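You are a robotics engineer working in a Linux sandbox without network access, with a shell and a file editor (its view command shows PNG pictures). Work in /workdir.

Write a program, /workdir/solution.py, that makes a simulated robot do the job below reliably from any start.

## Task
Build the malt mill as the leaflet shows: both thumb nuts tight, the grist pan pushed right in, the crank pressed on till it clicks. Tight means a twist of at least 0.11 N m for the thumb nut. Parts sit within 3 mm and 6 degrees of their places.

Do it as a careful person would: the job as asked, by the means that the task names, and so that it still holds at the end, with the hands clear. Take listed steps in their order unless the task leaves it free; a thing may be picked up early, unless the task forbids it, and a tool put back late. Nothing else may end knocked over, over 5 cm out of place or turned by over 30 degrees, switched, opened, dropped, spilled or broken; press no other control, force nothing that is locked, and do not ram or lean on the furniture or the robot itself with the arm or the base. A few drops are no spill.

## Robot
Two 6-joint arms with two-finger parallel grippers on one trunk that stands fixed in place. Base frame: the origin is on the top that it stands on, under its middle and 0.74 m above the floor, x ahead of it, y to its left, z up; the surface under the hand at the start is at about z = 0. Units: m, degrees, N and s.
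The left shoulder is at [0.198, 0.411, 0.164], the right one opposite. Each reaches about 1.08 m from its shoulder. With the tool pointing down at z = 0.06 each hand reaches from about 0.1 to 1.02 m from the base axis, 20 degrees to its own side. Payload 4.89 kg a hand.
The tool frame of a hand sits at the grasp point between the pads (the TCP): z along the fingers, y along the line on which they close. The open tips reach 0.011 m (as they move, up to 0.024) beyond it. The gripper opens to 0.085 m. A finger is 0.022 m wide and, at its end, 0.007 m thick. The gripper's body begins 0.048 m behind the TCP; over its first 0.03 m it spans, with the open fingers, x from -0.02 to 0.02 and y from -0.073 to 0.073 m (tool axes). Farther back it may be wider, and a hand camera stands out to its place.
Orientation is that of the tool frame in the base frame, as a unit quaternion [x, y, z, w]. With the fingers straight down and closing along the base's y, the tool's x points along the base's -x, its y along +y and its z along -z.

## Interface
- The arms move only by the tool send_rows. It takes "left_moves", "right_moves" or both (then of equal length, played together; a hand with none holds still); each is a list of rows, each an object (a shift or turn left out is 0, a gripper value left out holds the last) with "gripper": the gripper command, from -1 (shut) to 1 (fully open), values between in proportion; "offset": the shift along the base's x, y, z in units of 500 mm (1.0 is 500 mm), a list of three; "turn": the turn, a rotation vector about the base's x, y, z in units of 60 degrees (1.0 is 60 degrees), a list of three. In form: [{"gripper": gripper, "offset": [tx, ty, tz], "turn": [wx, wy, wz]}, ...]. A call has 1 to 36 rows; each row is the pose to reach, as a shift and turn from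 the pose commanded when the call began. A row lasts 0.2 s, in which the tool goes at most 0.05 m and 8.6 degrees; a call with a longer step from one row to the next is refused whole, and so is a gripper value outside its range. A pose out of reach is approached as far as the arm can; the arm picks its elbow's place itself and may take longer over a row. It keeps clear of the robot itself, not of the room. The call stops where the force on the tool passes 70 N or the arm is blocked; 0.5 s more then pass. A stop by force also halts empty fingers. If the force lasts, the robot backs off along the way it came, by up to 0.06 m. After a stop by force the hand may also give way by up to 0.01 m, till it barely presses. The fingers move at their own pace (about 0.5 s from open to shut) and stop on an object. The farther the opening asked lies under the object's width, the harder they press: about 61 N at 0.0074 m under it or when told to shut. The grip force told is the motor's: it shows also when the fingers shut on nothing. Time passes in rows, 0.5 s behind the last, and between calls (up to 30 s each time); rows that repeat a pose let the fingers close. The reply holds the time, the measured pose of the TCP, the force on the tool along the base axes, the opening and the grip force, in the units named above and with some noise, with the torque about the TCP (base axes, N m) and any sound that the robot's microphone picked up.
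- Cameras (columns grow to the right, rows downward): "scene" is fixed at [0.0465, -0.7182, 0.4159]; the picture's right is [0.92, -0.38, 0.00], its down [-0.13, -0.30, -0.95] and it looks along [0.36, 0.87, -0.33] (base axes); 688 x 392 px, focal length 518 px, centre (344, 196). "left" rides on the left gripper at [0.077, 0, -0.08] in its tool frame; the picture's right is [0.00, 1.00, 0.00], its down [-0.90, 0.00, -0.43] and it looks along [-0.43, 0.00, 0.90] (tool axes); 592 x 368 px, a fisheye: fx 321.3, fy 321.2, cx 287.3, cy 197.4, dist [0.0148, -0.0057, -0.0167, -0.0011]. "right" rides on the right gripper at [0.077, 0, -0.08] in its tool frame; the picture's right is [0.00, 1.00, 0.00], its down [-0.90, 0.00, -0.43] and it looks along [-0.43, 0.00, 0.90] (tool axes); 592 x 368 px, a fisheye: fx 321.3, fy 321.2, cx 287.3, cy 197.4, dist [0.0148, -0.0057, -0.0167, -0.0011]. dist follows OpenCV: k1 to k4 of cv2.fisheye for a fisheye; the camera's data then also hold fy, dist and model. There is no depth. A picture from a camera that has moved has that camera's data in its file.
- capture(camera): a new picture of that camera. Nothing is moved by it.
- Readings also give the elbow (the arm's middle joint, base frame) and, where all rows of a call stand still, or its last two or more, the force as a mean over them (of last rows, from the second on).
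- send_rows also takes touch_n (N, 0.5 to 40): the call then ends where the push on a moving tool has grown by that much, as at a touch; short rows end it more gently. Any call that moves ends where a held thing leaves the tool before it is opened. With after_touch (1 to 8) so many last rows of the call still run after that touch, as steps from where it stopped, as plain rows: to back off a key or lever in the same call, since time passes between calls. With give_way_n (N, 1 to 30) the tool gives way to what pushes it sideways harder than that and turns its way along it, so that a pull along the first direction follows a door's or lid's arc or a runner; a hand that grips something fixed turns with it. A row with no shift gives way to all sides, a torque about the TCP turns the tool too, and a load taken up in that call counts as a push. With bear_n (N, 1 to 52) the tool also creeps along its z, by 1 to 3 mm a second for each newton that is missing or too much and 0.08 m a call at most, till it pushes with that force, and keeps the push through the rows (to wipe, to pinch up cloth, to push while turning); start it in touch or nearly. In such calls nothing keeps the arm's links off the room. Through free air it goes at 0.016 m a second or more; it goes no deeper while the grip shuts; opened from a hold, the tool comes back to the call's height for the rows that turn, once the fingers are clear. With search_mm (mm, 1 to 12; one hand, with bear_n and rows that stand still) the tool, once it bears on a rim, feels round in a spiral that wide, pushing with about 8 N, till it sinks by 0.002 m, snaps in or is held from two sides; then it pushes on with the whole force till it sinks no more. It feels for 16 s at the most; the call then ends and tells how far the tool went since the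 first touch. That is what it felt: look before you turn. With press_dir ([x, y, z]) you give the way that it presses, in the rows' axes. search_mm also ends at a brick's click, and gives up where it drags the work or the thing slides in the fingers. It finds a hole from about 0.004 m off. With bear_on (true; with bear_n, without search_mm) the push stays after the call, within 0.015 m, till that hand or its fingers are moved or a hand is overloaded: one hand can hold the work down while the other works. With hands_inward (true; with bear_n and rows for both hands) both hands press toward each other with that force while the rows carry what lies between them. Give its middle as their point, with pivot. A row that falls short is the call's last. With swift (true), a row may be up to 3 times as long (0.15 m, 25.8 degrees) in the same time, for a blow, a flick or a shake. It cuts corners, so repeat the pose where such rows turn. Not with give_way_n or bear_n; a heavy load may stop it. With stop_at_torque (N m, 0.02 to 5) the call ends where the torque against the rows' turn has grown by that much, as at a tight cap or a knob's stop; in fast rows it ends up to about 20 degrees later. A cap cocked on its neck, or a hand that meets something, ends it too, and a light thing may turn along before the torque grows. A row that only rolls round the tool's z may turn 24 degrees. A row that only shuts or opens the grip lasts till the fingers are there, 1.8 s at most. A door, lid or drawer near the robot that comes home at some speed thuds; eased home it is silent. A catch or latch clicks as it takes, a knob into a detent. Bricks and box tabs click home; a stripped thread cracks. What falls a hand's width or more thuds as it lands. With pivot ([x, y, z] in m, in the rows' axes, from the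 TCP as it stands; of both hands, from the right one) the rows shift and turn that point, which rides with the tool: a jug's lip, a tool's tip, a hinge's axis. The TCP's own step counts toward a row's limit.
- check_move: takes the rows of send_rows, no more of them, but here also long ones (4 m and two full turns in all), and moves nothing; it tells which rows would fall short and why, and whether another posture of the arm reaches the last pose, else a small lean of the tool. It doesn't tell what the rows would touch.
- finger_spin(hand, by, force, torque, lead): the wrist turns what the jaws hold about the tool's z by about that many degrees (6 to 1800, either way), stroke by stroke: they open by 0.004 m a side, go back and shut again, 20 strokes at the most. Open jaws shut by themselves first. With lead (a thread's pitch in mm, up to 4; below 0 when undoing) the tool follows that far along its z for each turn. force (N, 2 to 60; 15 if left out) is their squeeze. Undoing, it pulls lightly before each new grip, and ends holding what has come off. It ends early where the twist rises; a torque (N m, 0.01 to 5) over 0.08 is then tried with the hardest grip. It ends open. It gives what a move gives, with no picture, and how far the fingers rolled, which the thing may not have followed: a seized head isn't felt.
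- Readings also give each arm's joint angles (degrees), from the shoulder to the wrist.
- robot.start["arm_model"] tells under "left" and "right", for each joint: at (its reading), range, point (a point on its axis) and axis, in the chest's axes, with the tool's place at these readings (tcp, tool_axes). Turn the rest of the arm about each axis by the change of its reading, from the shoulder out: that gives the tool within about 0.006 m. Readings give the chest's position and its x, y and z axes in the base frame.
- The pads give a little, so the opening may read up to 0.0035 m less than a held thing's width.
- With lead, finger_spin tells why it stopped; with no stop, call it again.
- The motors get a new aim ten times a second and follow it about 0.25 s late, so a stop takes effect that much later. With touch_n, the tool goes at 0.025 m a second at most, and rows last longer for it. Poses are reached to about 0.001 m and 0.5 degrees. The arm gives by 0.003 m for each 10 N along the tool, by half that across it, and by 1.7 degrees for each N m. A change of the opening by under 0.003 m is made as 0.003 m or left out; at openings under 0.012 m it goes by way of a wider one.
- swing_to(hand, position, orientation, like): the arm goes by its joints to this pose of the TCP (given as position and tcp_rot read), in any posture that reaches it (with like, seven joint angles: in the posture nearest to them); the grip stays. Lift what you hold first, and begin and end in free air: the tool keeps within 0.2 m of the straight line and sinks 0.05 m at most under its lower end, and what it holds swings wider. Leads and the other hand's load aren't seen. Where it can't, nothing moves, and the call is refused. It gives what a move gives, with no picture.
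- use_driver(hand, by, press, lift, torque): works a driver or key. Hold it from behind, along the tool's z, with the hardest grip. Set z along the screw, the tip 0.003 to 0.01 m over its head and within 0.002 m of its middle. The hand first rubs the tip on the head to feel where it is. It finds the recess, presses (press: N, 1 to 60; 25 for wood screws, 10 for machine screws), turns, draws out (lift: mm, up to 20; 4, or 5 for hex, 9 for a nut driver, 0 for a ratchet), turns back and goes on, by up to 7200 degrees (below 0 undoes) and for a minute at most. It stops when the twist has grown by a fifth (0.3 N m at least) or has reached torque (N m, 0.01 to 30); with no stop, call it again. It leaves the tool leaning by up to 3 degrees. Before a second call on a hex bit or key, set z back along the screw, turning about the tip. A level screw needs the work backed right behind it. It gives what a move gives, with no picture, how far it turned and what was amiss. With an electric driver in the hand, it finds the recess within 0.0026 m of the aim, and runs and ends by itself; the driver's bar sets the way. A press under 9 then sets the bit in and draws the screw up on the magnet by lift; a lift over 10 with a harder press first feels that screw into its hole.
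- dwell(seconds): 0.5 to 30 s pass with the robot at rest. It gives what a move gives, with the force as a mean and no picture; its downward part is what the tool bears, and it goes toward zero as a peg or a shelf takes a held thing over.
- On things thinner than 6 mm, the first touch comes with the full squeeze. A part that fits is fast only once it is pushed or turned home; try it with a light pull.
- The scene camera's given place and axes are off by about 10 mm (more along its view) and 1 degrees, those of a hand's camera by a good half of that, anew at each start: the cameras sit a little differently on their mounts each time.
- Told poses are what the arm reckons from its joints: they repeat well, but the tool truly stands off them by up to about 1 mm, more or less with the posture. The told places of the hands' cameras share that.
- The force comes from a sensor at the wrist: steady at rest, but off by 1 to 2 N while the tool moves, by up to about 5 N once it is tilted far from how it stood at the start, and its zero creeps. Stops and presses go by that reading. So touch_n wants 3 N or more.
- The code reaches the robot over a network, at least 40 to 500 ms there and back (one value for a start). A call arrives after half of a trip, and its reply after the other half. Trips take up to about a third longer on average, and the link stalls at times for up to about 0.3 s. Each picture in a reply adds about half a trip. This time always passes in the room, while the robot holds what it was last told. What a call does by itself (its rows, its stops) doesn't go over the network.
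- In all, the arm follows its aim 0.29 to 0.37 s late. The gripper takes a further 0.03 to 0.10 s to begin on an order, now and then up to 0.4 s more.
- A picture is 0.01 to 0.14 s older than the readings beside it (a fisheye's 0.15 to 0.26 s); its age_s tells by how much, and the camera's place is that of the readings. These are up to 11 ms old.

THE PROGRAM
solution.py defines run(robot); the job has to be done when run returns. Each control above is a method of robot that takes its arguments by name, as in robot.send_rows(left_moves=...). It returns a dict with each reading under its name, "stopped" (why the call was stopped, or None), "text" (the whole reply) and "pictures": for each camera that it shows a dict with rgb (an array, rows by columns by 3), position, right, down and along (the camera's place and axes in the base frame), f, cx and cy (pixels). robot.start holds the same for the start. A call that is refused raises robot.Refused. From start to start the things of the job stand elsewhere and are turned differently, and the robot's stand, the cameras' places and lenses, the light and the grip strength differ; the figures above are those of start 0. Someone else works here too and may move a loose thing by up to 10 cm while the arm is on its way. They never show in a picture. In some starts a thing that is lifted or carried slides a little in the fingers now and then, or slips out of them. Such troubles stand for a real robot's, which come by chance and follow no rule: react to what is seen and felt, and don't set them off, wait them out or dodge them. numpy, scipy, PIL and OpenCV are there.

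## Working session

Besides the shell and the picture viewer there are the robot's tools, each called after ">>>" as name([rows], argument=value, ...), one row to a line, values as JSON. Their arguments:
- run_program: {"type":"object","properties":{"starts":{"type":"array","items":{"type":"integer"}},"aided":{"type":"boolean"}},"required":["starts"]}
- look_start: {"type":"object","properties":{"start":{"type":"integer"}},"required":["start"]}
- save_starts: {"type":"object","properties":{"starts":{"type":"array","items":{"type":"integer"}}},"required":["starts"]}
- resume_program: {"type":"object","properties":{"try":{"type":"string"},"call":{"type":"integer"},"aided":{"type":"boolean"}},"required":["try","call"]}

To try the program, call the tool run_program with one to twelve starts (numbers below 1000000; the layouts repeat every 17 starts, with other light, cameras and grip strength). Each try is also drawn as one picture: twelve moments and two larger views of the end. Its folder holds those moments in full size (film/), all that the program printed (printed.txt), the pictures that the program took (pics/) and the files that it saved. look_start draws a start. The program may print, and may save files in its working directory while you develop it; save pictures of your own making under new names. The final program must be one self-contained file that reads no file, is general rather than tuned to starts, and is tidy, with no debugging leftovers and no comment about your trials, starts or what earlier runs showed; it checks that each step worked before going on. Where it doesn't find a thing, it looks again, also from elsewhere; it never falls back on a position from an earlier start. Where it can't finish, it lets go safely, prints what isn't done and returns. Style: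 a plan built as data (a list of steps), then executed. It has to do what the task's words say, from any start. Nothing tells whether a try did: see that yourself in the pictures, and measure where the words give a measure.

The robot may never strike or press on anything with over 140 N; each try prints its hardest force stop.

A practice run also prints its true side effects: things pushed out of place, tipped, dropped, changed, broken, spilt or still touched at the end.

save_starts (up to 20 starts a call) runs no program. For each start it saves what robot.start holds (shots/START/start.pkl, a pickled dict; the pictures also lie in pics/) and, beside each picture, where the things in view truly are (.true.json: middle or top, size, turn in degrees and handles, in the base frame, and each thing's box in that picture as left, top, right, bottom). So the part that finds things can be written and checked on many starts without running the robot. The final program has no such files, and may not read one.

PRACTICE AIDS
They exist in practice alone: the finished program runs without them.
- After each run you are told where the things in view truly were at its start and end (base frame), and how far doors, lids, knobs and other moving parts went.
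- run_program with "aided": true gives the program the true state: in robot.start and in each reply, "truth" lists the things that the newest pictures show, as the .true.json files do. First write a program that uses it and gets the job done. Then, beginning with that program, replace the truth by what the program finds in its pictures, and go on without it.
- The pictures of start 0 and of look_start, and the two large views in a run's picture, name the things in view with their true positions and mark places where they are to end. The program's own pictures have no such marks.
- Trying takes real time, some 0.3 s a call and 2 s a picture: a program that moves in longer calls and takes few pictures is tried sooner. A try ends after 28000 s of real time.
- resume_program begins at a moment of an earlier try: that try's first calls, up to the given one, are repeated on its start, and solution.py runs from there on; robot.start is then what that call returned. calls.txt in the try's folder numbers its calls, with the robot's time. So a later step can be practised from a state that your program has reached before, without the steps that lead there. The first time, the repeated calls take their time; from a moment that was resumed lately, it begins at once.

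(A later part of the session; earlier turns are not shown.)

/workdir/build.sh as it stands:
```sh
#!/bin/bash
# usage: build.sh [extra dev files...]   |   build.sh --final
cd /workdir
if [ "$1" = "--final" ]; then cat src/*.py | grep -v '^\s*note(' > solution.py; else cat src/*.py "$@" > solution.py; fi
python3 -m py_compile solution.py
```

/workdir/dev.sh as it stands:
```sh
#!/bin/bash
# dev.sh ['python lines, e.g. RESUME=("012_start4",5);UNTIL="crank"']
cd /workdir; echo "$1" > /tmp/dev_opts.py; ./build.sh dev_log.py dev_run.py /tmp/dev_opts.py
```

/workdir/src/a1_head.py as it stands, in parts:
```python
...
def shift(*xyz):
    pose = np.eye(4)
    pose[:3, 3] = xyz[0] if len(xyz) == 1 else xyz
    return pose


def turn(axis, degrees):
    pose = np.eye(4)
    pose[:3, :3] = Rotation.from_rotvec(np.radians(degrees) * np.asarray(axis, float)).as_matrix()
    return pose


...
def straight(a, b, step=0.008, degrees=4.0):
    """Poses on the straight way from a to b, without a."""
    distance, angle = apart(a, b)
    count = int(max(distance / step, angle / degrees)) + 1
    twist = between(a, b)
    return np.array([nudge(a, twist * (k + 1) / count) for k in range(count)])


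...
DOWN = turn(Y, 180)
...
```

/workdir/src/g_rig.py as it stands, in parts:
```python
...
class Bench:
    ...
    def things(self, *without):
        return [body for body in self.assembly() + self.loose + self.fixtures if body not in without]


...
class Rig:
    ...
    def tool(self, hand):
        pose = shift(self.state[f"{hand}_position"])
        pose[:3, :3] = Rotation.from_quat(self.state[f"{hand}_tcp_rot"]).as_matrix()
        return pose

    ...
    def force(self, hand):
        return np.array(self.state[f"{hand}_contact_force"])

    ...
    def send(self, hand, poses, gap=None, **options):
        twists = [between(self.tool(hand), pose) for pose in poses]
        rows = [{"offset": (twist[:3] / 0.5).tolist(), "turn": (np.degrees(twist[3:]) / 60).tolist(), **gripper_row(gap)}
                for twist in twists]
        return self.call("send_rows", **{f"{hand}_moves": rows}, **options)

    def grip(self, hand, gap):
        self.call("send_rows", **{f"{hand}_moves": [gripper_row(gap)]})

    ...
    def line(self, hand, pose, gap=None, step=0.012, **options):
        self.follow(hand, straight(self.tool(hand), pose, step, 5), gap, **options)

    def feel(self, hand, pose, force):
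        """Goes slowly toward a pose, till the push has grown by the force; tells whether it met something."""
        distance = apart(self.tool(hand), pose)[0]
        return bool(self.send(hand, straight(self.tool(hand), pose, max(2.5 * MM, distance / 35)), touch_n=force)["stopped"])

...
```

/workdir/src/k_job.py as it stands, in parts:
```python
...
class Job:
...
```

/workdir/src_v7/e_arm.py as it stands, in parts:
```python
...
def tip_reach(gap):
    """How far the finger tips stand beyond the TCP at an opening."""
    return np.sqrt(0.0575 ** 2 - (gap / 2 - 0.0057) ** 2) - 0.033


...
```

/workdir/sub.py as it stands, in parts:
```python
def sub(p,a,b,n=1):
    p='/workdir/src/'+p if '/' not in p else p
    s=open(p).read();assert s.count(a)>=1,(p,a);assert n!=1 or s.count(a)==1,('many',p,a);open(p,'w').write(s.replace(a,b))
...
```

```bash
cd /workdir && cat src/j_planning.py; grep -n "plates" src/*.py | cut -c1-160
```

```text
# ---------------------------------------------------------------- choosing what to do

MOST_TILT = 62
EASY_STEP, EASY_TRANSFER = 4.5, 9.0
LIFT, SKIM = 0.03, 0.003
ELBOW_ROOM = 0.018  # any nearer to itself, the robot may decline to go
SWING = np.array([(bearing, *PARKINGS[0, 1:]) for bearing in range(-150, 21, 5)])
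STILL, BACK_OFF, RETREAT = np.eye(4), shift(0, 0, -APPROACH), shift(0, 0, -0.035)
PINCHES = [turn(Z, yaw) @ DOWN @ turn(Y, lean) for yaw in range(0, 360, 15) for lean in range(-60, 61, 15)]
BACKSTOPS = np.array([turn(Y, -lean) @ turn(X, side) @ turn(Z, spin) @ DOWN @ shift(0, 0, -tip_reach(0))
                      for lean in (20, 32, 45) for side in (0, -25, 25) for spin in (0, 180)])


def at_seat(step, scale):
    return Body(SHAPES[step.kind], shift(np.array(step.seat) * MM * scale), scale, step.kind)


def alike(part):
    """The poses in which a part stands just as it does."""
    return [part.pose @ symmetry for symmetry in SYMMETRIES[part.kind]]


def grips(part, poses):
    """Tool poses (grasps x poses) for a part at each of the poses."""
    return np.array(poses)[None] @ np.array([grasp.tool for grasp in grasps_of(part.kind, part.scale)])[:, None]


def fewest(bodies, suffice):
    """Those of the bodies, the first ones preferred, that are needed to suffice; none if all of them don't."""
    if not suffice(bodies):
        return []
    for body in reversed(bodies):
        rest = [kept for kept in bodies if kept is not body]
        bodies = rest if rest and suffice(rest) else bodies
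    return bodies


@dataclass
class Transfer:
    """A way to take a part and put it down: the hand, the grasp, and the part's pose before and after.
    With no step, the part is put down on the table, or only dragged over it."""
    hand: str
    grasp: Grasp
    part: Body
    source: np.ndarray
    target: np.ndarray
    cost: float
    step: Step = None
    dragged: bool = False


class Planner:
    """Rates grasps and places. Its tables of costs run over hands, a part's grasps and the part's poses."""

    def __init__(self, rig, bench):
        self.rig, self.bench = rig, bench
        self.failed = []

    def room(self, hand, tools, gap, things, beside=PARKINGS):
        """What it costs to stand at each of the tool poses: more where the hand has failed, infinite where it can't."""
        joints = self.rig.arms[hand].solve(tools)
        joints[tilt(tools) > MOST_TILT] = np.nan
        free = self.rig.clearance(hand, joints, gap, things=things, beside=beside, fine=4, least=0.002)
        costs = (tilt(tools) / 30) ** 2 + 0.01 / (abs(free) + 0.004) + (joints[:, 5] / 170) ** 8
        tight = (free > 0) & (free < ELBOW_ROOM)
        if tight.any():
            costs[tight] += 200 * np.maximum(0, ELBOW_ROOM - self.rig.off_itself(hand, joints[tight], beside=beside))
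        for failed_hand, pose in self.failed:
            off = (tools - pose) ** 2
            near = np.exp(-off[:, :3, 3].sum(1) / 0.08 ** 2) * (failed_hand == hand)
            turned = off[:, :3, :3].sum((1, 2))
            costs += near * (0.4 + np.exp(-turned / 0.6) + np.exp(-turned / 0.03))
        return np.where(free > 0, costs, np.inf)

    def rate(self, part, poses, ways, gap_for, things, allowed=True):
        """The costs of holding a part at the poses. The tool should also get through each of the ways: a move in
        the base's axes, a move in its own, and what it costs if it can't."""
        tools = grips(part, poses)
        widths = np.array([grasp.width for grasp in grasps_of(part.kind, part.scale)])[:, None]
        costs = np.where(allowed, np.zeros((len(HANDS), *tools.shape[:2])), np.inf)
        for (hand, cost), width in itertools.product(zip(HANDS, costs), np.unique(widths)):
            for k, (outer, inner, most) in enumerate([(STILL, STILL, np.inf), *ways]):
                live = np.isfinite(cost) & (widths == width)
                if live.any():
                    there = self.room(hand, outer @ tools[live] @ inner, gap_for(width), things)
                    cost[live] += np.minimum(most, there * (0.4 / len(ways) if k else 1))
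        return costs

    def taking(self, part, poses, lift=LIFT, without=()):
        ways = [(STILL, BACK_OFF, np.inf), (shift(0, 0, lift), STILL, 3)]
        margin = 0.0 if self.bench.on_frame(part.at(poses[0])) else 0.0025
        things = [body if body.kind == "cradle" else replace(body, margin=margin) for body in self.bench.things(part, *without)]
        eyes = (grips(part, poses) @ CAMERA)[..., :3, 3]
        blind = np.any([body.hides(eyes.reshape(-1, 3), part.at(poses[0]).middle, 0.002) for body in things], 0)
        return self.rate(part, poses, ways, opening, things) + 1.5 * blind.reshape(eyes.shape[:2])

    def way_up(self, hand, lift):
        """The poses by which a hand lifts its load; close to the robot's body it first skims away from that."""
        rig, here, load = self.rig, self.rig.tool(hand), self.rig.held[hand]

        def room(way):
            joints = rig.arms[hand].solve(way)
            if rig.clearance(hand, joints).min() < -0.002:
                return -1.0
            return np.minimum(ELBOW_ROOM, rig.off_itself(hand, joints, load)).mean()

        ways = [straight(here, shift(0, 0, lift) @ here)]
        if room(ways[0]) < 0.99 * ELBOW_ROOM:
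            skims = [by_way_of([here, shift(aside + 0.006 * Z) @ here, shift(aside + lift * Z) @ here])
                     for aside in np.r_[0.05 * COMPASS, 0.025 * COMPASS]]
            ways += [way for way in skims if not load.grazes(way @ load.pose, self.bench.things(), 0.002)]
        return max(ways, key=room)

    def entry(self, step):
        return self.bench.frame.pose[:3, :3] @ step.entry * MM * self.bench.frame.scale

    def targets(self, step):
        seat = shift(0, 0, step.drop * MM) @ self.bench.placed(at_seat(step, self.bench.frame.scale)).pose
        return [seat @ way for way in step.turns or SYMMETRIES[step.kind]]

    def has_way(self, step, target, without):
        """Whether the part itself gets to a target past all that stands round the mill, and can swing there."""
        seated, entry = self.bench.placed(at_seat(step, self.bench.frame.scale)), shift(self.entry(step)) @ target
        swing = [seated.pose, seated.pose @ inv(target) @ seated.pose] if step.turns else []
        around = [body for body in self.bench.loose + self.bench.fixtures + self.rig.feet if body not in without]
        return not seated.grazes(by_way_of([shift(0, 0, step.lift * MM) @ entry, entry, target, *swing], 0.02, 12), around, 0.004)

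    def seating(self, step, part, without=()):
        entry, grasps = shift(self.entry(step)), grasps_of(part.kind, part.scale)
        ways = [(STILL, RETREAT, np.inf), (entry, STILL, np.inf), (shift(0, 0, step.lift * MM) @ entry, STILL, np.inf)]
        if step.action == "screw":
            ways += [(STILL, turn(Z, angle), np.inf) for angle in (-60, 60, 110)]
        allowed = np.outer([grasp.mounts for grasp in grasps],
                           [self.has_way(step, target, [part, *without]) for target in self.targets(step)])
        costs = self.rate(part, self.targets(step), ways, letting_go, self.bench.things(part, *without), allowed)
        if step.action == "press":
            for h, g, t in np.argwhere(np.isfinite(costs)):
                tool = self.targets(step)[t] @ grasps[g].tool
                costs[h, g, t] += 0.3 * self.backstop(HANDS[h], tool, [part, *without])[0]
        return costs

    def backstop(self, hand, tool, without=()):
        """The cost for the other hand to back the frame opposite the crank, and the pose from which it feels for it."""
        frame = self.bench.frame
        poses = frame.pose @ shift(np.array([-0.068, -0.0151, 0.078]) * frame.scale - 0.016 * X) @ BACKSTOPS
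        ready = shift(-0.01 * frame.pose[:3, 0]) @ poses
        costs = np.maximum(*(self.room(other(hand), way, 0.0, self.bench.things(*without), self.rig.arms[hand].solve(tool))
                             for way in (poses, ready)))
        return costs.min(), ready[costs.argmin()]

    def cheapest(self, part, sources, take, targets, put, step=None):
        """The cheapest transfer by two tables of costs, or None."""
        grasps = grasps_of(part.kind, part.scale)
        total = take.min(2) + put.min(2) + [grasp.cost for grasp in grasps]
        h, g = np.unravel_index(total.argmin(), total.shape)
        if np.isfinite(total[h, g]):
            return Transfer(HANDS[h], grasps[g], part, sources[take[h, g].argmin()], targets[put[h, g].argmin()], total[h, g], step)
        return None

    def direct(self, step, part, without=()):
        sources = alike(part)
        return self.cheapest(part, sources, self.taking(part, sources, step.lift * MM, without),
                             self.targets(step), self.seating(step, part, without), step)

    def free_spots(self, part, away_from):
        """A few roomy spots of the table near a part, well away from the given places."""
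        bench = self.bench
        margin = cv2.distanceTransform(np.pad(bench.area, 1).astype(np.uint8), cv2.DIST_L2, 3)[1:-1, 1:-1] * CELL
        spots = np.insert(GRID[::8, ::8][margin[::8, ::8] > part.radius + 0.08], 2, bench.table, 1)
        room = np.min([body.clearance(spots + 0.01 * Z, np.full(len(spots), part.radius + 0.03))
                       for body in bench.things(part) + self.rig.plates], 0)
        feet = cdist(spots[:, :2], [arm.base[:2] for arm in self.rig.arms.values()] + [(0, 0)]).min(1)
        cost = np.linalg.norm(spots - part.middle, axis=1) - 5 * room - 2 * np.minimum(feet, 0.3)
        cost[(room < -0.015) | (cdist(spots, np.reshape(away_from, (-1, 3))).min(1, initial=1) < 0.2 + part.radius)] = np.inf
        for _ in range(5):
            if np.isfinite(cost.min()):
                spot = spots[cost.argmin()]
                cost[np.linalg.norm(spots - spot, axis=1) < 0.1] = np.inf
                yield spot

    def set_aside(self, part, onward=None, away_from=()):
        """The transfer of a part to a free spot, in the pose from which it is best taken on to a place with the
        onward costs; where none serves for that yet, in one that is fewer flips from it."""
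        sources = alike(part)
        take, best = self.taking(part, sources), None
        extra = np.array([grasp.cost for grasp in grasps_of(part.kind, part.scale)])
        rests = [rest for rest in RESTS if rest.kind == part.kind and not rest.support]
        for spot in self.free_spots(part, away_from) if np.isfinite(take).any() else ():
            for rest in rests:
                if best and rest.flips and best.cost < 30 + 20 * rest.flips:
                    continue
                better = [pose for other_rest in rests if other_rest.flips < rest.flips for pose in alike(other_rest.body(spot, 0, part.scale))]
                righting = np.where(tilt(grips(part, better)).min(1) < 50, 0, np.inf) if better else np.inf
                for yaw in np.arange(0, rest.period, 30 + 15 * rest.flips):
                    targets = alike(rest.body(spot, yaw, part.scale))
                    there = self.taking(part, targets)
                    transfer = self.cheapest(part, sources, take, targets, there)
                    if transfer:
                        retaken = there.min(2) + extra
                        further = np.inf if onward is None else (retaken + onward.min(2)).min()
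                        if onward is not None or rest.flips:
                            transfer.cost += min(further, 30 + 20 * rest.flips + min(10, (retaken + righting).min()))
                        best = transfer if best is None or transfer.cost < best.cost else best
            if best and best.cost < 2 * EASY_TRANSFER:
                break
        return best

    def pinches(self, part):
        """Grasps that take a part across any direction in which the pads cover its two outermost points."""
        points = part.world(part.shape.points)
        for pinch, share in itertools.product(PINCHES, (0.2, 0.35, 0.5, 0.65, 0.8)):
            axes = np.array([np.cross(pinch[:3, 1], Z), pinch[:3, 1], Z])
            along, across, up = axes @ points.T
            width, lowest = round(np.ptp(across), 3), max(self.bench.table + 0.002, up.max() - 0.018)
            tip = [along.min() + share * np.ptp(along), across.min() + width / 2, lowest + 0.011 * abs(pinch[2, 0])] @ axes
            x, y, z = ((points - tip) @ pinch[:3, :3]).T
            covered = y[(abs(x) < 0.010) & (z < -0.001)]
            if width < 0.07 and len(covered) and np.ptp(covered) > width - 0.002:
                tool = shift(tip) @ pinch @ shift(0, 0, -tip_reach(0.012))
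                yield Grasp(inv(part.pose) @ tool, width + 0.006, 3 * abs(share - 0.5) + 50 * width, False)

    def drag(self, part):
        """A transfer that draws a part out of a tight spot, to where it has more room; or None."""
        things, grasps, best = self.bench.things(part), list(self.pinches(part)), None
        around = things + self.rig.feet

        def space(pose):
            points = part.at(pose).edge_points
            return sum(body.clearance(points, np.zeros(len(points))).min() for body in around)

        target = max((shift(0.06 * aside + MM * Z) @ part.pose for aside in COMPASS),
                     key=lambda pose: sum(map(space, straight(part.pose, pose, 0.02))))
        for hand, width in itertools.product(HANDS, {grasp.width for grasp in grasps}):
            some = [grasp for grasp in grasps if grasp.width == width]
            tools = np.array([grasp.tool for grasp in some])
            costs = self.room(hand, part.pose @ tools, width, things) + [grasp.cost for grasp in some]
            for way in (part.pose @ tools @ BACK_OFF, target @ tools) if np.isfinite(costs).any() else ():
                costs += 0.2 * self.room(hand, way, width, things)
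            if costs.min() < (best.cost if best else np.inf):
                best = Transfer(hand, some[costs.argmin()], part, part.pose, target, costs.min(), dragged=True)
        return best if space(target) > space(part.pose) + 0.01 else None

    def resting_place(self, hand, held):
        """A pose on a free spot of the table in which a hand can put down what it holds."""
        part = held.at(self.rig.tool(hand) @ held.pose)
        poses = np.array([pose for spot in self.free_spots(part, ()) for rest in RESTS if rest.kind == part.kind and not rest.support
                          for yaw in range(0, 360, 45) for pose in alike(rest.body(spot, yaw, part.scale))]).reshape(-1, 4, 4)
        tools = poses @ inv(held.pose)
        costs = sum(self.room(hand, way, opening(self.rig.gap(hand)), self.bench.things())
                    for way in (tools, tools @ RETREAT, shift(0, 0, LIFT) @ tools)) + 9 * (1 - poses[:, 2, 2])
        if not np.isfinite(costs).any():
            raise Setback(f"there is no place to put the {part.kind} down")
        return poses[costs.argmin()]

    def choose(self, step, part):
        """The next transfer for a step: of the part to its seat, of a thing out of the way, or of the part to a
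        spot where it can be taken better."""
        direct = self.direct(step, part)
        if direct and (direct.cost < EASY_TRANSFER or not step.lift):
            return direct
        there = part.at(self.targets(step)[0]).middle
        places = [there, there + self.entry(step), part.middle]
        neighbours = sorted((cdist([body.middle], places).min() - body.radius, k) for k, body in enumerate(self.bench.loose))
        neighbours = [self.bench.loose[k] for gap, k in neighbours if gap < 0.14 and self.bench.loose[k] is not part][:6]
        onward, blockers = self.seating(step, part), []
        if np.isinf(onward).all():
            loose = [body for body in self.bench.loose if body is not part]
            blockers = fewest(loose, lambda without: np.isfinite(self.seating(step, part, without)).any())
        elif direct is None:
            blockers = fewest(neighbours, partial(self.direct, step, part))
        for aside in filter(None, (self.set_aside(body, away_from=places) for body in blockers)):
            return aside
        relay = self.set_aside(part, onward) if np.isfinite(onward).any() else None
        if relay and (direct is None or relay.cost < direct.cost):
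            return relay
        transfer = direct or (None if self.bench.on_frame(part) else self.drag(part))
        transfer = transfer or next(filter(None, (self.set_aside(body, away_from=places) for body in neighbours)), None)
        if transfer is None:
            raise Setback(f"no grasp fits the {part.kind}")
        return transfer

    # -------- where the frame should stand

    def strain(self, frame, most=np.inf):
        """The cost of the most awkward step with the frame standing there; it stops counting at the most.
        It is high where the mill would keep a shoulder from swinging round."""
        worst, fixtures = 0.0, [replace(body, margin=0.006) for body in self.bench.fixtures]
        built = replace(self.bench, frame=frame, mounted={step.name: at_seat(step, frame.scale) for step in PLAN})
        swept = np.vstack([self.rig.robot_spheres(hand, joints)[FOOT:UPPER] for hand in HANDS for joints in SWING])
        if min(body.clearance(swept[:, :3], swept[:, 3]).min() for body in built.assembly()) < 0.018:
            worst = 3 * EASY_STEP
        for k, step in reversed(list(enumerate(PLAN))):
            if worst >= most:
                break
            mounted = {before.name: at_seat(before, frame.scale) for before in PLAN[:k] if before.final}
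            planner = Planner(self.rig, replace(self.bench, frame=frame, mounted=mounted, loose=[], fixtures=fixtures))
            costs = planner.seating(step, at_seat(step, frame.scale))
            tools = np.array([grasp.tool for grasp in grasps_of(step.kind, frame.scale)])
            for rest in RESTS:
                if rest.kind == step.kind and not rest.flips and not rest.rare:
                    worst = max(worst, costs[:, tilt(rest.body((0, 0, 0), 0, 1.0).pose @ tools) < MOST_TILT].min())
        return worst

    def slides(self):
        """Poses that the frame could slide to, the handiest first, each with the loose parts in its way."""
        bench, frame = self.bench, self.bench.frame
        feet = [cv2.convexHull((circle(2, 0, 80)[:, :2] + arm.base[:2] / MM).astype(np.float32)) for arm in self.rig.arms.values()]
        outlines = [footprint(body) for body in bench.loose + bench.fixtures] + feet

        def crowding(pose):
            outline = footprint(replace(frame, pose=pose, scale=1.15 * frame.scale))
            return np.array([cv2.intersectConvexConvex(outline, neighbour)[0] for neighbour in outlines])

        crowded, found = crowding(frame.pose), []
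        for x, y, yaw in itertools.product(np.arange(-6, 7) * 0.025, np.arange(-6, 7) * 0.025, range(-90, 91, 15)):
            pose = nudge(frame.pose, np.array([x, y, 0, 0, 0, np.radians(yaw)]))
            hit = crowding(pose) > 0
            if not hit[len(bench.loose):].any() and pose[0, 3] > 0.1 and bench.off_wall(pose[:3, 3]) > 0.14:
                hit |= (np.array([crowding(way) for way in straight(frame.pose, pose, 0.02, 10)]) > crowded + 1).any(0)
                if not hit[len(bench.loose):].any():
                    found.append((np.hypot(x, y) + 0.0012 * abs(yaw) + 0.06 * hit.sum(), pose, list(itertools.compress(bench.loose, hit))))
        return [option[1:] for option in sorted(found, key=lambda option: option[0])]

    def frame_move(self):
        """The next transfer that brings the frame to where every step has room; None if it stands well."""
        frame, best = self.bench.frame, None
        least = self.strain(frame)
        sources = alike(frame)
        for count, (pose, blockers) in enumerate(self.slides() if least > EASY_STEP else ()):
            strain = self.strain(frame.at(pose), least - 0.5)
            if strain < least - 0.5:
                targets = alike(frame.at(pose))
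                take, put = (self.taking(frame, poses, SKIM, blockers) for poses in (sources, targets))
                transfers = [self.cheapest(frame, [sources[k]], take[..., [k]], [targets[k]], put[..., [k]]) for k in (0, 1)]
                transfer = min(filter(None, transfers), key=lambda option: option.cost, default=None)
                if transfer and blockers:
                    transfer = self.set_aside(blockers[0], away_from=[frame.middle, pose[:3, 3]])
                if transfer:
                    best, least = transfer, strain
            if least <= EASY_STEP or count > (40 if least < 2 * EASY_STEP else 500):
                break
        return best
src/d_vision.py:11:    """How far points lie beside the nearer of the arms' foot plates; below zero on it."""
src/d_vision.py:93:        """For the table and for the arms' foot plates: the pixels that should show it, and those that may."""
src/d_vision.py:286:    The nuts are as dark as the foot plates, so nothing can be told of them there."""
src/g_rig.py:97:        self.plates = [Body(plate, shift(arm.base * [1, 1, 0])) for arm in self.arms.values()]
src/g_rig.py:99:        self.feet = [Body(foot, plate.pose) for plate in self.plates]
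src/g_rig.py:182:        bodies = (self.bench.things() if things is None else things) + self.plates
src/h_finding.py:128:        """Like matches, for a round part on the foot plates, by its edges alone."""
src/j_planning.py:173:                       for body in bench.things(part) + self.rig.plates], 0)
```

```bash
cd /workdir && cat off.py dev_run.py dev_log.py | cut -c1-220; cat /tmp/dev_opts.py
```

```text
# offline helpers: exec the sources, load logs, draw overlays
import sys,pickle,time,glob,json
for f in sorted(glob.glob('/workdir/src/*.py')): exec(compile(open(f).read(),f,'exec'))
exec(open('/workdir/dev_log.py').read())
sys.path.insert(0,'/workdir')
from tools import wr,tile
def load(path,which=None):
    if not path.endswith('.pkl'): path=f'/workdir/runs/{path}/log.pkl'
    D=pickle.load(open(path,'rb'))
    class R: start=D['start']
    bench=Bench();rig=Rig(R,bench);V=[]
    for i,e in enumerate(D['log']):
        if which is not None and i not in which: V.append(None);continue
        pic=dict(e['pic'])
        if 'png' in pic: pic['rgb']=cv2.imdecode(np.frombuffer(pic['png'],np.uint8),1)
        if 'job' in e: restore(bench,rig,e['job'])
        rig.state.update(e['state']);rig.call=lambda c,**k:dict(pictures={e['cam']:pic})
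        v=rig.capture(e['cam']);v.tag=e['tag'];v.hand=e['cam'];v.e=e;v.read=rig.tool(e['cam']);V.append(v)
    if 'end' in D: restore(bench,rig,D['end'])
    for h,m in D.get('mounts',{}).items(): rig.mounts[h].error=m
    return D,rig,V
def all_truth(D,upto=None):
    T={}
    for tr in [D['start'].get('truth') or []]+[e['truth'] or [] for e in D['log'][:upto]]:
        for t in tr:
            T[(t['name'],tuple(np.round(np.array(t['centre'][:2])/.004)))]=t
    return list(T.values())
def overlay(view,bodies,z=3,pad=12,reach=1.5,raw=False,others=()):
    E=[Outline(b,view,[o for o in bodies if o is not b]+list(others)) for b in bodies]
    px=np.vstack([e.pixels for e in E])
    if not len(px): return np.zeros((10,10,3),np.uint8)
    lo=np.maximum(px.min(0)-pad,0).astype(int); hi=(px.max(0)+pad).astype(int)
    im=view.image[lo[1]:hi[1],lo[0]:hi[0]]
    if z>20: z=z/max(im.shape[:2])
    im=cv2.resize(im,None,fx=z,fy=z,interpolation=cv2.INTER_CUBIC); im=(255*(np.clip(im,0,255)/255)**.75).astype(np.uint8)
    if raw: return im
    for e in E:
        o,c=e.nearest(reach)
        for p,oo,cc in zip(e.pixels,o,c):
            q=((p-lo+.5)*z-.5)*16
            cv2.circle(im,(int(q[0]),int(q[1])),14,(0,255,0) if cc>.3 and abs(oo)<.7 else (0,80,255),-1,cv2.LINE_AA,4)
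    return im
body_of=_body
def at_pic(run,i):
    D=pickle.load(open(f'/workdir/runs/{run}/log.pkl','rb'))
    class R: start=D['start']
    job=Job(R);restore(job.bench,job.rig,D['end']);e=D['log'][i] if isinstance(i,int) else D[i[0]][i[1]]
    restore(job.bench,job.rig,e.get('job',e));job.rig.state.update(e['state']);job.D=D
    return job
def put(rig,hand,q):
    T=rig.arms[hand].tool(q)[0];rig.state[hand+'_joint angles']=np.insert(np.ravel(q),2,0);rig.state[hand+'_position']=T[:3,3];rig.state[hand+'_tcp_rot']=Rotation.from_matrix(T[:3,:3]).as_quat()
def why(rig,hand,q,gap=None,load=None):
    q=np.atleast_2d(q)
    if np.isnan(q).any(): return 'NaN'
    c,r=rig.arm_spheres(hand,q,loaded_hand(rig.gap(hand) if gap is None else gap,load));c,r=c[0,SHOULDER:],r[SHOULDER:]
    o={'self':(rig.off_itself(hand,q,load)[0],0),'table':((c[:,2]-r-rig.bench.table).min(),0),'wall':((rig.bench.off_wall(c)-r).min(),0)}
    for k,b in enumerate(rig.bench.things()+rig.plates): g=b.clearance(c,r);o[f'{b.kind}{k}']=(g.min(),g.argmin()+SHOULDER)
    return f'q{q[0].round().astype(int).tolist()} '+' '.join(f'{k}:{v[0]*1e3:.0f}@{v[1]}' for k,v in o.items() if v[0]<.025)
_run,_init,_persist=run,Job.__init__,Job.persist
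RESUME=None;UNTIL=None
def _new(self,robot):
    global RESUME
    if robot.start['t']<1: RESUME=None
    if RESUME:
        D=pickle.load(open(f'/workdir/runs/{RESUME[0]}/log.pkl','rb'));st=dict(D['start']);st.update({k:v for k,v in robot.start.items() if k!='pictures'});robot.start=st
    _init(self,robot);_wrap(self);JOBS.append(self)
    if RESUME:
        c=D['check'][RESUME[1]];restore(self.bench,self.rig,c);self.skip=c['name'];self.pending=c['setback'];NCALL[0]=c['call'];self.rig.call('dwell',seconds=.5)
def _pers(self,name,attempt):
    if getattr(self,'skip',name)!=name: return True
    self.__dict__.pop('skip',None);p=self.__dict__.pop('pending',None)
    if name==UNTIL: return False
    if p:
        todo=[Lost(*p[1:]) if p[0]=='Lost' else Setback(p[1])]
        def again():
            if todo: raise todo.pop()
            return attempt()
        return _persist(self,name,again)
    return _persist(self,name,attempt)
Job.__init__,Job.persist=_new,_pers
def run(robot):
    try: _run(robot)
    except Exception: print(traceback.format_exc()[-1500:])
    _save(robot)


import pickle, time, traceback, warnings
warnings.filterwarnings('ignore','Gimbal')
LOG=[];TRACE=[];CHECK=[];T0=time.time();NCALL=[0]
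def show(T): return np.r_[(T[:3,3]*1000).round(2),Rotation.from_matrix(T[:3,:3]).as_euler('xyz',degrees=True).round(2)].tolist()
KNOWN=('position','tcp_rot','contact_force','ft_torque','finger_gap','gripper_force','joint angles','elbow','mean force','chest','joints allow','arm_model','pictures','truth','stops so far','taken','head pan','since the 
def _fmt(x):
    if isinstance(x,(float,np.floating,np.ndarray)): return str(np.round(x,3).tolist())
    if isinstance(x,(list,tuple)): return '['+','.join(_fmt(y) for y in x)+']'
    return str(x)
def note(*a): TRACE.append('   # '+' '.join(map(_fmt,a)))
def _plain(b): return None if b is None else (b.kind,b.pose.copy(),b.scale)
def _body(p): return None if p is None else MAST if p[0]=='mast' else Body(CRADLE if p[0]=='cradle' else SHAPES[p[0]],p[1].copy(),p[2],p[0])
def dump(job):
    b=job.bench
    return dict(table=b.table,unseen=b.unseen,wall=b.wall,area=None if b.area is None else (np.packbits(b.area),b.area.shape),frame=_plain(b.frame),mounted={k:_plain(v) for k,v in b.mounted.items()},loose=[_plain(x) for 
def restore(bench,rig,c):
    bench.table,bench.unseen,bench.wall=c['table'],c['unseen'],c['wall'] if isinstance(c['wall'],tuple) else (X,c['wall'])
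    if c['area']: bench.area=np.unpackbits(c['area'][0])[:np.prod(c['area'][1])].reshape(c['area'][1])>0
    bench.frame=_body(c['frame']);bench.mounted={k:_body(v) for k,v in c['mounted'].items()};bench.loose=list(map(_body,c['loose']));bench.fixtures=list(map(_body,c['fixtures']))
    for h,(t,e,bd) in c['mounts'].items(): m=rig.mounts[h];m.told,m.error,m.backdrops=t.copy(),e.copy(),dict(bd);rig.held[h]=_body(c['held'][h])
def checkpoint(job,name,setback=None):
    CHECK.append(dict(dump(job),state={k:v for k,v in job.rig.state.items() if k not in('pictures','truth','text','arm_model')},failed=list(job.planner.failed),name=name,call=NCALL[0],setback=setback and (type(setback)._
    return f'cp{len(CHECK)-1} call {NCALL[0]} real {time.time()-T0:.0f}'
def _wrap(job):
    rig=job.rig;inner=rig.call
    def call(control,**a):
        try: rep=inner(control,**a)
        except Slip: rep={k:v for k,v in rig.state.items() if 'stopped in' not in k and 'out of reach' not in k};TRACE.append('SLIP');record(control,a,rep);raise
        record(control,a,rep);return rep
    def record(control,a,rep):
        NCALL[0]+=1;n=NCALL[0]
        if control=='capture':
            pic=dict(rep['pictures'][a['camera']]);pic['png']=cv2.imencode('.png',pic.pop('rgb'))[1].tobytes()
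            LOG.append(dict(cam=a['camera'],pic=pic,tag=TAG[0],state={k:v for k,v in rig.state.items() if k not in('pictures','truth','text','arm_model')},truth=rep.get('truth'),job=dict(dump(job),area=None)))
            TRACE.append(f"{n} capture {a['camera']} [{len(LOG)-1}]")
        else:
            hs=[h for h in HANDS if h+'_moves' in a or a.get('hand')==h] or HANDS
            o={k:(len(v) if k.endswith('moves') else np.round(v,3).tolist() if isinstance(v,(list,float)) else v) for k,v in a.items()}
            x={k:v for k,v in rep.items() if not any(w in k for w in KNOWN) and k not in('t','text','stopped')}
            TRACE.append(f"{n} t{rep['t']} {control if control!='send_rows' else ''} {o} "+' '.join(f"{(np.array(rep[h+'_position'])*1e3).round(1).tolist()} F{rep[h+'_contact_force']} gap{rep[h+'_finger_gap']*1e3:.1f} g{
    rig.call=call
TAG=[''];JOBS=[]
def _save(robot):
    pickle.dump(dict(start={k:v for k,v in robot.start.items()},log=LOG,check=CHECK,end=dump(JOBS[0])),open('log.pkl','wb'))
    open('trace.txt','w').write('\n'.join(TRACE)+'\n');print('real %.0f'%(time.time()-T0))
def truth_bodies(truth,s=None):
    out=[]
    if s is None: s=[t for t in truth if t['name']=='mill frame'][0]['size'][0]/.1553
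    for t in truth:
        n=t['name'];c=np.array(t['centre']);y=t['yaw'];foot=t['foot_top_z'][0]
        k={'mill frame':'frame','bronze bearing':'bearing','malt hopper':'hopper','grist pan':'pan','mill crank':'crank'}.get(n,n)
        if k not in SHAPES: continue
        T=shift(c[0],c[1],foot)@turn(Z,y);sc=s
        if k=='pan':T=T@shift(0,.0108*s,0)
        if 'roller' in k:T=shift(c)@turn(Z,y-90)@shift(-.013*s*(k[0]=='d'),0,0)
        if k=='crank':T=shift(c)@turn(Z,y-90)@shift(-.0366*s,-.033*s,0)@turn(X,90)
        if k=='leaflet':sc=t['size'][0]/.430;T=T@shift(0,-.0996*sc,0)
        out.append(Body(SHAPES[k],T,sc,k))
    return out
UNTIL="idle roller"; RESUME=("022_start5",12);TRIES=8
_ri=Rig.__init__
def _r(self,*a):
    _ri(self,*a);self.plates=[]
Rig.__init__=_r
```

```bash
cd /workdir && cat > /tmp/x.py <<'E'
def run(robot):
    job=Job(robot);rig=job.rig
    rig.grip('right',0)
    for p in ((0.150,0.335),(0.19,0.30)):
        T=shift(*p,0)@turn(Z,-45)@turn(Y,20)@DOWN
        rig.line('right',shift(0.06,-0.06,.2)@T,step=.03)
        rig.line('right',shift(0,0,.04)@T,step=.02)
        rig.feel('right',shift(0,0,.0)@T,4)
        t=rig.tool('right');print(t[:3,3], (t@shift(0,0,tip_reach(0)))[:3,3],rig.force('right'),rig.state['stopped'])
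        rig.line('right',shift(0.06,-0.06,.2)@T,step=.03)
E
./build.sh dev_log.py /tmp/x.py
```

```text
(no output)
```

>>> run_program(starts=[5], aided=true)

```text
start 5: the program crashed; ended at 7 s after 4 calls; force stops 0; side effects: none; picture: runs/029_start5/film.png
truly, at the start (base frame, m): mill frame middle [0.223, 0.113, 0.055], turned 13.0 degrees; bronze bearing middle [0.081, 0.047, 0.008], turned -28.0 degrees; bronze bearing middle [0.202, 0.247, 0.008], turned 165.0 degrees; bronze bearing middle [0.079, 0.216, 0.008], turned 121.0 degrees; bronze bearing middle [0.151, 0.371, 0.008], turned 145.0 degrees; drive roller middle [0.351, -0.088, 0.012], turned 35.0 degrees; idle roller middle [0.399, -0.039, 0.012], turned -145.0 degrees; keeper bar middle [0.485, 0.189, 0.002], turned -114.0 degrees; keeper bar middle [0.197, 0.38, 0.002], turned -5.0 degrees; malt hopper middle [0.422, 0.33, 0.042], turned -81.0 degrees; grist pan middle [0.256, 0.54, 0.012], turned -98.0 degrees; thumb nut middle [0.209, -0.145, 0.0], turned -84.0 degrees; thumb nut middle [0.164, -0.141, 0.0], turned 56.0 degrees; mill crank middle [0.247, -0.27, 0.002], turned -28.0 degrees; leaflet middle [0.607, -0.157, 0.135], turned -83.0 degrees; roller cradle middle [0.371, -0.058, -0.003], turned -55.0 degrees
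truly, at the end (base frame, m): mill frame middle [0.223, 0.113, 0.055], turned 13.0 degrees; bronze bearing middle [0.081, 0.047, 0.008], turned -28.0 degrees; bronze bearing middle [0.202, 0.247, 0.008], turned 165.0 degrees; bronze bearing middle [0.079, 0.216, 0.008], turned 121.0 degrees; bronze bearing middle [0.151, 0.371, 0.008], turned 145.0 degrees; drive roller middle [0.351, -0.088, 0.012], turned 35.0 degrees; idle roller middle [0.399, -0.039, 0.012], turned -145.0 degrees; keeper bar middle [0.485, 0.189, 0.002], turned -114.0 degrees; keeper bar middle [0.197, 0.38, 0.002], turned -5.0 degrees; malt hopper middle [0.422, 0.33, 0.042], turned -81.0 degrees; grist pan middle [0.256, 0.54, 0.012], turned -98.0 degrees; thumb nut middle [0.209, -0.145, 0.0], turned -84.0 degrees; thumb nut middle [0.164, -0.141, 0.0], turned 56.0 degrees; mill crank middle [0.247, -0.27, 0.002], turned -28.0 degrees; roller cradle middle [0.371, -0.058, -0.003], turned -55.0 degrees
Traceback (most recent call last):
  File "solution.py", line 2652, in run
    rig.line('right',shift(0,0,.04)@T,step=.02)
    ~~~~~~~~^^^^^^^^^^^^^^^^^^^^^^^^^^^^^^^^^^^
  File "solution.py", line 1289, in line
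    self.follow(hand, straight(self.tool(hand), pose, step, 5), gap, **options)
    ~~~~~~~~~~~^^^^^^^^^^^^^^^^^^^^^^^^^^^^^^^^^^^^^^^^^^^^^^^^^^^^^^^^^^^^^^^^
  File "solution.py", line 1286, in follow
    raise Stuck(f"the {hand} arm " + ("met something" if reply["stopped"] else "fell short"))
<run_path>.Stuck: the right arm fell short
```

```bash
cd /workdir && cat runs/029_start5/calls.txt | cut -c1-400; cat > /tmp/x.py <<'E'
def run(robot):
    job=Job(robot);rig=job.rig
    rig.grip('right',0)
    for p in ((0.158,0.327),(0.19,0.30)):
        T=shift(*p,0)@turn(Z,-45)@turn(Y,30)@DOWN@shift(0,0,-tip_reach(0))
        rig.line('right',shift(0.06,-0.06,.16)@T,step=.03)
        print(rig.send('right',straight(rig.tool('right'),shift(0,0,.02)@T,.02))['text'][-700:])
        rig.feel('right',shift(0,0,-.014)@T,4)
        t=rig.tool('right');print(t[:3,3], (t@shift(0,0,tip_reach(0)))[:3,3],rig.force('right'),rig.state['stopped'])
        rig.line('right',shift(0.06,-0.06,.16)@T,step=.03)
E
./build.sh dev_log.py /tmp/x.py
```

```text
1 1.4 s send_rows
2 5.0 s send_rows
3 6.1 s send_rows
4 7.3 s send_rows
```

>>> run_program(starts=[5], aided=true)

```text
start 5: the program ran to its end; ended at 16 s after 9 calls; force stops 0; side effects: none; picture: runs/030_start5/film.png
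truly, at the start (base frame, m): mill frame middle [0.223, 0.113, 0.055], turned 13.0 degrees; bronze bearing middle [0.081, 0.047, 0.008], turned -28.0 degrees; bronze bearing middle [0.202, 0.247, 0.008], turned 165.0 degrees; bronze bearing middle [0.079, 0.216, 0.008], turned 121.0 degrees; bronze bearing middle [0.151, 0.371, 0.008], turned 145.0 degrees; drive roller middle [0.351, -0.088, 0.012], turned 35.0 degrees; idle roller middle [0.399, -0.039, 0.012], turned -145.0 degrees; keeper bar middle [0.485, 0.189, 0.002], turned -114.0 degrees; keeper bar middle [0.197, 0.38, 0.002], turned -5.0 degrees; malt hopper middle [0.422, 0.33, 0.042], turned -81.0 degrees; grist pan middle [0.256, 0.54, 0.012], turned -98.0 degrees; thumb nut middle [0.209, -0.145, 0.0], turned -84.0 degrees; thumb nut middle [0.164, -0.141, 0.0], turned 56.0 degrees; mill crank middle [0.247, -0.27, 0.002], turned -28.0 degrees; leaflet middle [0.607, -0.157, 0.135], turned -83.0 degrees; roller cradle middle [0.371, -0.058, -0.003], turned -55.0 degrees
truly, at the end (base frame, m): mill frame middle [0.223, 0.113, 0.055], turned 13.0 degrees; bronze bearing middle [0.081, 0.047, 0.008], turned -28.0 degrees; bronze bearing middle [0.202, 0.247, 0.008], turned 165.0 degrees; bronze bearing middle [0.079, 0.216, 0.008], turned 121.0 degrees; bronze bearing middle [0.151, 0.371, 0.008], turned 145.0 degrees; drive roller middle [0.351, -0.088, 0.012], turned 35.0 degrees; idle roller middle [0.399, -0.039, 0.012], turned -145.0 degrees; keeper bar middle [0.485, 0.189, 0.002], turned -114.0 degrees; keeper bar middle [0.197, 0.38, 0.002], turned -5.0 degrees; malt hopper middle [0.422, 0.33, 0.042], turned -81.0 degrees; grist pan middle [0.256, 0.54, 0.012], turned -98.0 degrees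; thumb nut middle [0.209, -0.145, 0.0], turned -84.0 degrees; thumb nut middle [0.164, -0.141, 0.0], turned 56.0 degrees; mill crank middle [0.247, -0.27, 0.002], turned -28.0 degrees; roller cradle middle [0.371, -0.058, -0.003], turned -55.0 degrees
angles: [-18.9, -7.6, 0.0, 97.1, 89.5, 90.0, -18.8]
left_elbow: [0.0092, 0.395, 0.5851]
right_position: [0.2034, 0.2815, 0.1271]
right_tcp_rot: [0.368, 0.893, 0.1, -0.239]
right_contact_force: [0.2, -0.9, -0.5]
right_ft_torque: [0.1, 0.05, -0.01]
right_finger_gap: 0.0
right_gripper_force: 61.6
right_joint angles: [57.8, 29.9, 0.0, 92.2, 129.4, 60.9, 104.5]
right_elbow: [0.167, -0.237, 0.5331]
right hand out of reach, approached as far as the arm can: row 4 (row 4: the arm would meet the other arm; short by 0.01 m and 0.0 degrees)
right joints allow a turn about the tool's z of: [0.0, 0.0]
chest position: [-0.0001, 0.0002, 0.164]
chest axes: [[1.0, 0.0, 0.0], [0.0, 1.0, 0.0], [0.0, 0.0, 1.0]]
[0.2037 0.2814 0.1274] [0.19514527 0.289985   0.10643415] [ 0.4 -0.7 -0.9] None
: [-18.9, -7.6, 0.0, 97.1, 89.5, 90.0, -18.8]
left_elbow: [0.0092, 0.395, 0.5851]
right_position: [0.2159, 0.2742, 0.0806]
right_tcp_rot: [0.368, 0.893, 0.099, -0.239]
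right_contact_force: [-0.1, -1.3, -0.2]
right_ft_torque: [0.11, -0.02, -0.06]
right_finger_gap: 0.0
right_gripper_force: 61.8
right_joint angles: [56.5, 33.2, 0.0, 94.8, 134.5, 60.6, 103.0]
right_elbow: [0.1818, -0.2221, 0.52]
right hand out of reach, approached as far as the arm can: row 7 (row 7: the arm would meet the other arm; short by 0.01 m and 0.0 degrees)
right joints allow a turn about the tool's z of: [30.0, 0.0]
chest position: [-0.0001, 0.0002, 0.164]
chest axes: [[1.0, 0.0, 0.0], [0.0, 1.0, 0.0], [0.0, 0.0, 1.0]]
[0.2154 0.2737 0.0795] [0.20680614 0.2822987  0.05855578] [-0.6 -1.2 -1.2] None
```

```bash
cd /workdir && sed -i "s/    rig.grip('right',0)/    rig.travel('left',PARKINGS[2]);rig.grip('right',0)/; s/\['text'\]\[-700:\]/['text'][-330:-100]/" /tmp/x.py && ./build.sh dev_log.py /tmp/x.py
```

```text
(no output)
```

>>> run_program(starts=[5], aided=true)

```text
start 5: the program ran to its end; ended at 30 s after 10 calls; force stops 0; side effects: none; picture: runs/031_start5/film.png
truly, at the start (base frame, m): mill frame middle [0.223, 0.113, 0.055], turned 13.0 degrees; bronze bearing middle [0.081, 0.047, 0.008], turned -28.0 degrees; bronze bearing middle [0.202, 0.247, 0.008], turned 165.0 degrees; bronze bearing middle [0.079, 0.216, 0.008], turned 121.0 degrees; bronze bearing middle [0.151, 0.371, 0.008], turned 145.0 degrees; drive roller middle [0.351, -0.088, 0.012], turned 35.0 degrees; idle roller middle [0.399, -0.039, 0.012], turned -145.0 degrees; keeper bar middle [0.485, 0.189, 0.002], turned -114.0 degrees; keeper bar middle [0.197, 0.38, 0.002], turned -5.0 degrees; malt hopper middle [0.422, 0.33, 0.042], turned -81.0 degrees; grist pan middle [0.256, 0.54, 0.012], turned -98.0 degrees; thumb nut middle [0.209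, -0.145, 0.0], turned -84.0 degrees; thumb nut middle [0.164, -0.141, 0.0], turned 56.0 degrees; mill crank middle [0.247, -0.27, 0.002], turned -28.0 degrees; leaflet middle [0.607, -0.157, 0.135], turned -83.0 degrees; roller cradle middle [0.371, -0.058, -0.003], turned -55.0 degrees
truly, at the end (base frame, m): mill frame middle [0.223, 0.113, 0.055], turned 13.0 degrees; bronze bearing middle [0.081, 0.047, 0.008], turned -28.0 degrees; bronze bearing middle [0.202, 0.247, 0.008], turned 165.0 degrees; bronze bearing middle [0.079, 0.216, 0.008], turned 121.0 degrees; bronze bearing middle [0.151, 0.371, 0.008], turned 145.0 degrees; drive roller middle [0.351, -0.088, 0.012], turned 35.0 degrees; idle roller middle [0.399, -0.039, 0.012], turned -145.0 degrees; keeper bar middle [0.485, 0.189, 0.002], turned -114.0 degrees; keeper bar middle [0.197, 0.38, 0.002], turned -5.0 degrees; malt hopper middle [0.422, 0.33, 0.042], turned -81.0 degrees; grist pan middle [0.256, 0.54, 0.012], turned -98.0 degrees; thumb nut middle [0.209, -0.145, 0.0], turned -84.0 degrees; thumb nut middle [0.164, -0.141, 0.0], turned 56.0 degrees; mill crank middle [0.247, -0.27, 0.002], turned -28.0 degrees; roller cradle middle [0.371, -0.058, -0.003], turned -55.0 degrees
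 -0.08, -0.1]
right_finger_gap: 0.0
right_gripper_force: 65.7
right_joint angles: [62.3, 39.8, 0.0, 91.1, 140.8, 61.6, 110.0]
right_elbow: [0.18, -0.176, 0.4899]
right joints allow a turn about the tool's z of: [60.0, -280.0]
ches
[0.1669 0.3184 0.0167] [ 0.15842534  0.32700243 -0.00429121] [ 0.3 -1.9 -0.2] stopped in row 12 (right hand): the force on the tool changed by as much as was asked; the commanded pose now lies on the row's line, as far along as the tool got
05, -0.04]
right_finger_gap: 0.0
right_gripper_force: 65.7
right_joint angles: [58.7, 37.9, 0.0, 94.2, 139.9, 61.0, 105.9]
right_elbow: [0.1891, -0.1928, 0.4999]
right joints allow a turn about the tool's z of: [70.0, -280.0]
ches
[0.1985 0.2915 0.0168] [ 0.18993598  0.30012499 -0.00414563] [ 0.1 -1.5  0.6] stopped in row 12 (right hand): the force on the tool changed by as much as was asked; the commanded pose now lies on the row's line, as far along as the tool got
```

```bash
cd /workdir && sed -i "s/((0.158,0.327),(0.19,0.30))/((0.143,0.342),)/" /tmp/x.py && ./build.sh dev_log.py /tmp/x.py
```

```text
(no output)
```

>>> run_program(starts=[5], aided=true)

```text
start 5: the program ran to its end; ended at 20 s after 6 calls; force stops 0; side effects: none; picture: runs/032_start5/film.png
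truly, at the start (base frame, m): mill frame middle [0.223, 0.113, 0.055], turned 13.0 degrees; bronze bearing middle [0.081, 0.047, 0.008], turned -28.0 degrees; bronze bearing middle [0.202, 0.247, 0.008], turned 165.0 degrees; bronze bearing middle [0.079, 0.216, 0.008], turned 121.0 degrees; bronze bearing middle [0.151, 0.371, 0.008], turned 145.0 degrees; drive roller middle [0.351, -0.088, 0.012], turned 35.0 degrees; idle roller middle [0.399, -0.039, 0.012], turned -145.0 degrees; keeper bar middle [0.485, 0.189, 0.002], turned -114.0 degrees; keeper bar middle [0.197, 0.38, 0.002], turned -5.0 degrees; malt hopper middle [0.422, 0.33, 0.042], turned -81.0 degrees; grist pan middle [0.256, 0.54, 0.012], turned -98.0 degrees; thumb nut middle [0.209, -0.145, 0.0], turned -84.0 degrees; thumb nut middle [0.164, -0.141, 0.0], turned 56.0 degrees; mill crank middle [0.247, -0.27, 0.002], turned -28.0 degrees; leaflet middle [0.607, -0.157, 0.135], turned -83.0 degrees; roller cradle middle [0.371, -0.058, -0.003], turned -55.0 degrees
truly, at the end (base frame, m): mill frame middle [0.223, 0.113, 0.055], turned 13.0 degrees; bronze bearing middle [0.081, 0.047, 0.008], turned -28.0 degrees; bronze bearing middle [0.202, 0.247, 0.008], turned 165.0 degrees; bronze bearing middle [0.079, 0.216, 0.008], turned 121.0 degrees; bronze bearing middle [0.151, 0.371, 0.008], turned 145.0 degrees; drive roller middle [0.351, -0.088, 0.012], turned 35.0 degrees; idle roller middle [0.399, -0.039, 0.012], turned -145.0 degrees; keeper bar middle [0.485, 0.189, 0.002], turned -114.0 degrees; keeper bar middle [0.197, 0.38, 0.002], turned -5.0 degrees; malt hopper middle [0.422, 0.33, 0.042], turned -81.0 degrees; grist pan middle [0.256, 0.54, 0.012], turned -98.0 degrees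; thumb nut middle [0.209, -0.145, 0.0], turned -84.0 degrees; thumb nut middle [0.164, -0.141, 0.0], turned 56.0 degrees; mill crank middle [0.247, -0.27, 0.002], turned -28.0 degrees; roller cradle middle [0.371, -0.058, -0.003], turned -55.0 degrees
06, -0.08]
right_finger_gap: 0.0
right_gripper_force: 65.5
right_joint angles: [63.9, 41.0, 0.0, 89.2, 141.0, 61.6, 111.8]
right_elbow: [0.1769, -0.1661, 0.4851]
right joints allow a turn about the tool's z of: [60.0, -280.0]
ches
[0.1516 0.3333 0.0167] [ 0.14303233  0.34193554 -0.00423979] [-0.4 -1.6  0.1] stopped in row 12 (right hand): the force on the tool changed by as much as was asked; the commanded pose now lies on the row's line, as far along as the tool got
```

```bash
cd /workdir && cat > e_.py <<'E'
from sub import sub, cut
sub('src/g_rig.py','        bodies = (self.bench.things() if things is None else things) + self.plates\n','        bodies = self.bench.things() if things is None else things\n')
E
cat sub.py | head -20; python3 e_.py && ./dev.sh ''
```

```text
def sub(p,a,b,n=1):
    p='/workdir/src/'+p if '/' not in p else p
    s=open(p).read();assert s.count(a)>=1,(p,a);assert n!=1 or s.count(a)==1,('many',p,a);open(p,'w').write(s.replace(a,b))
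def cut(file,a,b,new):
    s=open('/workdir/src/'+file).read();i=s.index(a);j=s.index(b,i);open('/workdir/src/'+file,'w').write(s[:i]+new+s[j:])
```

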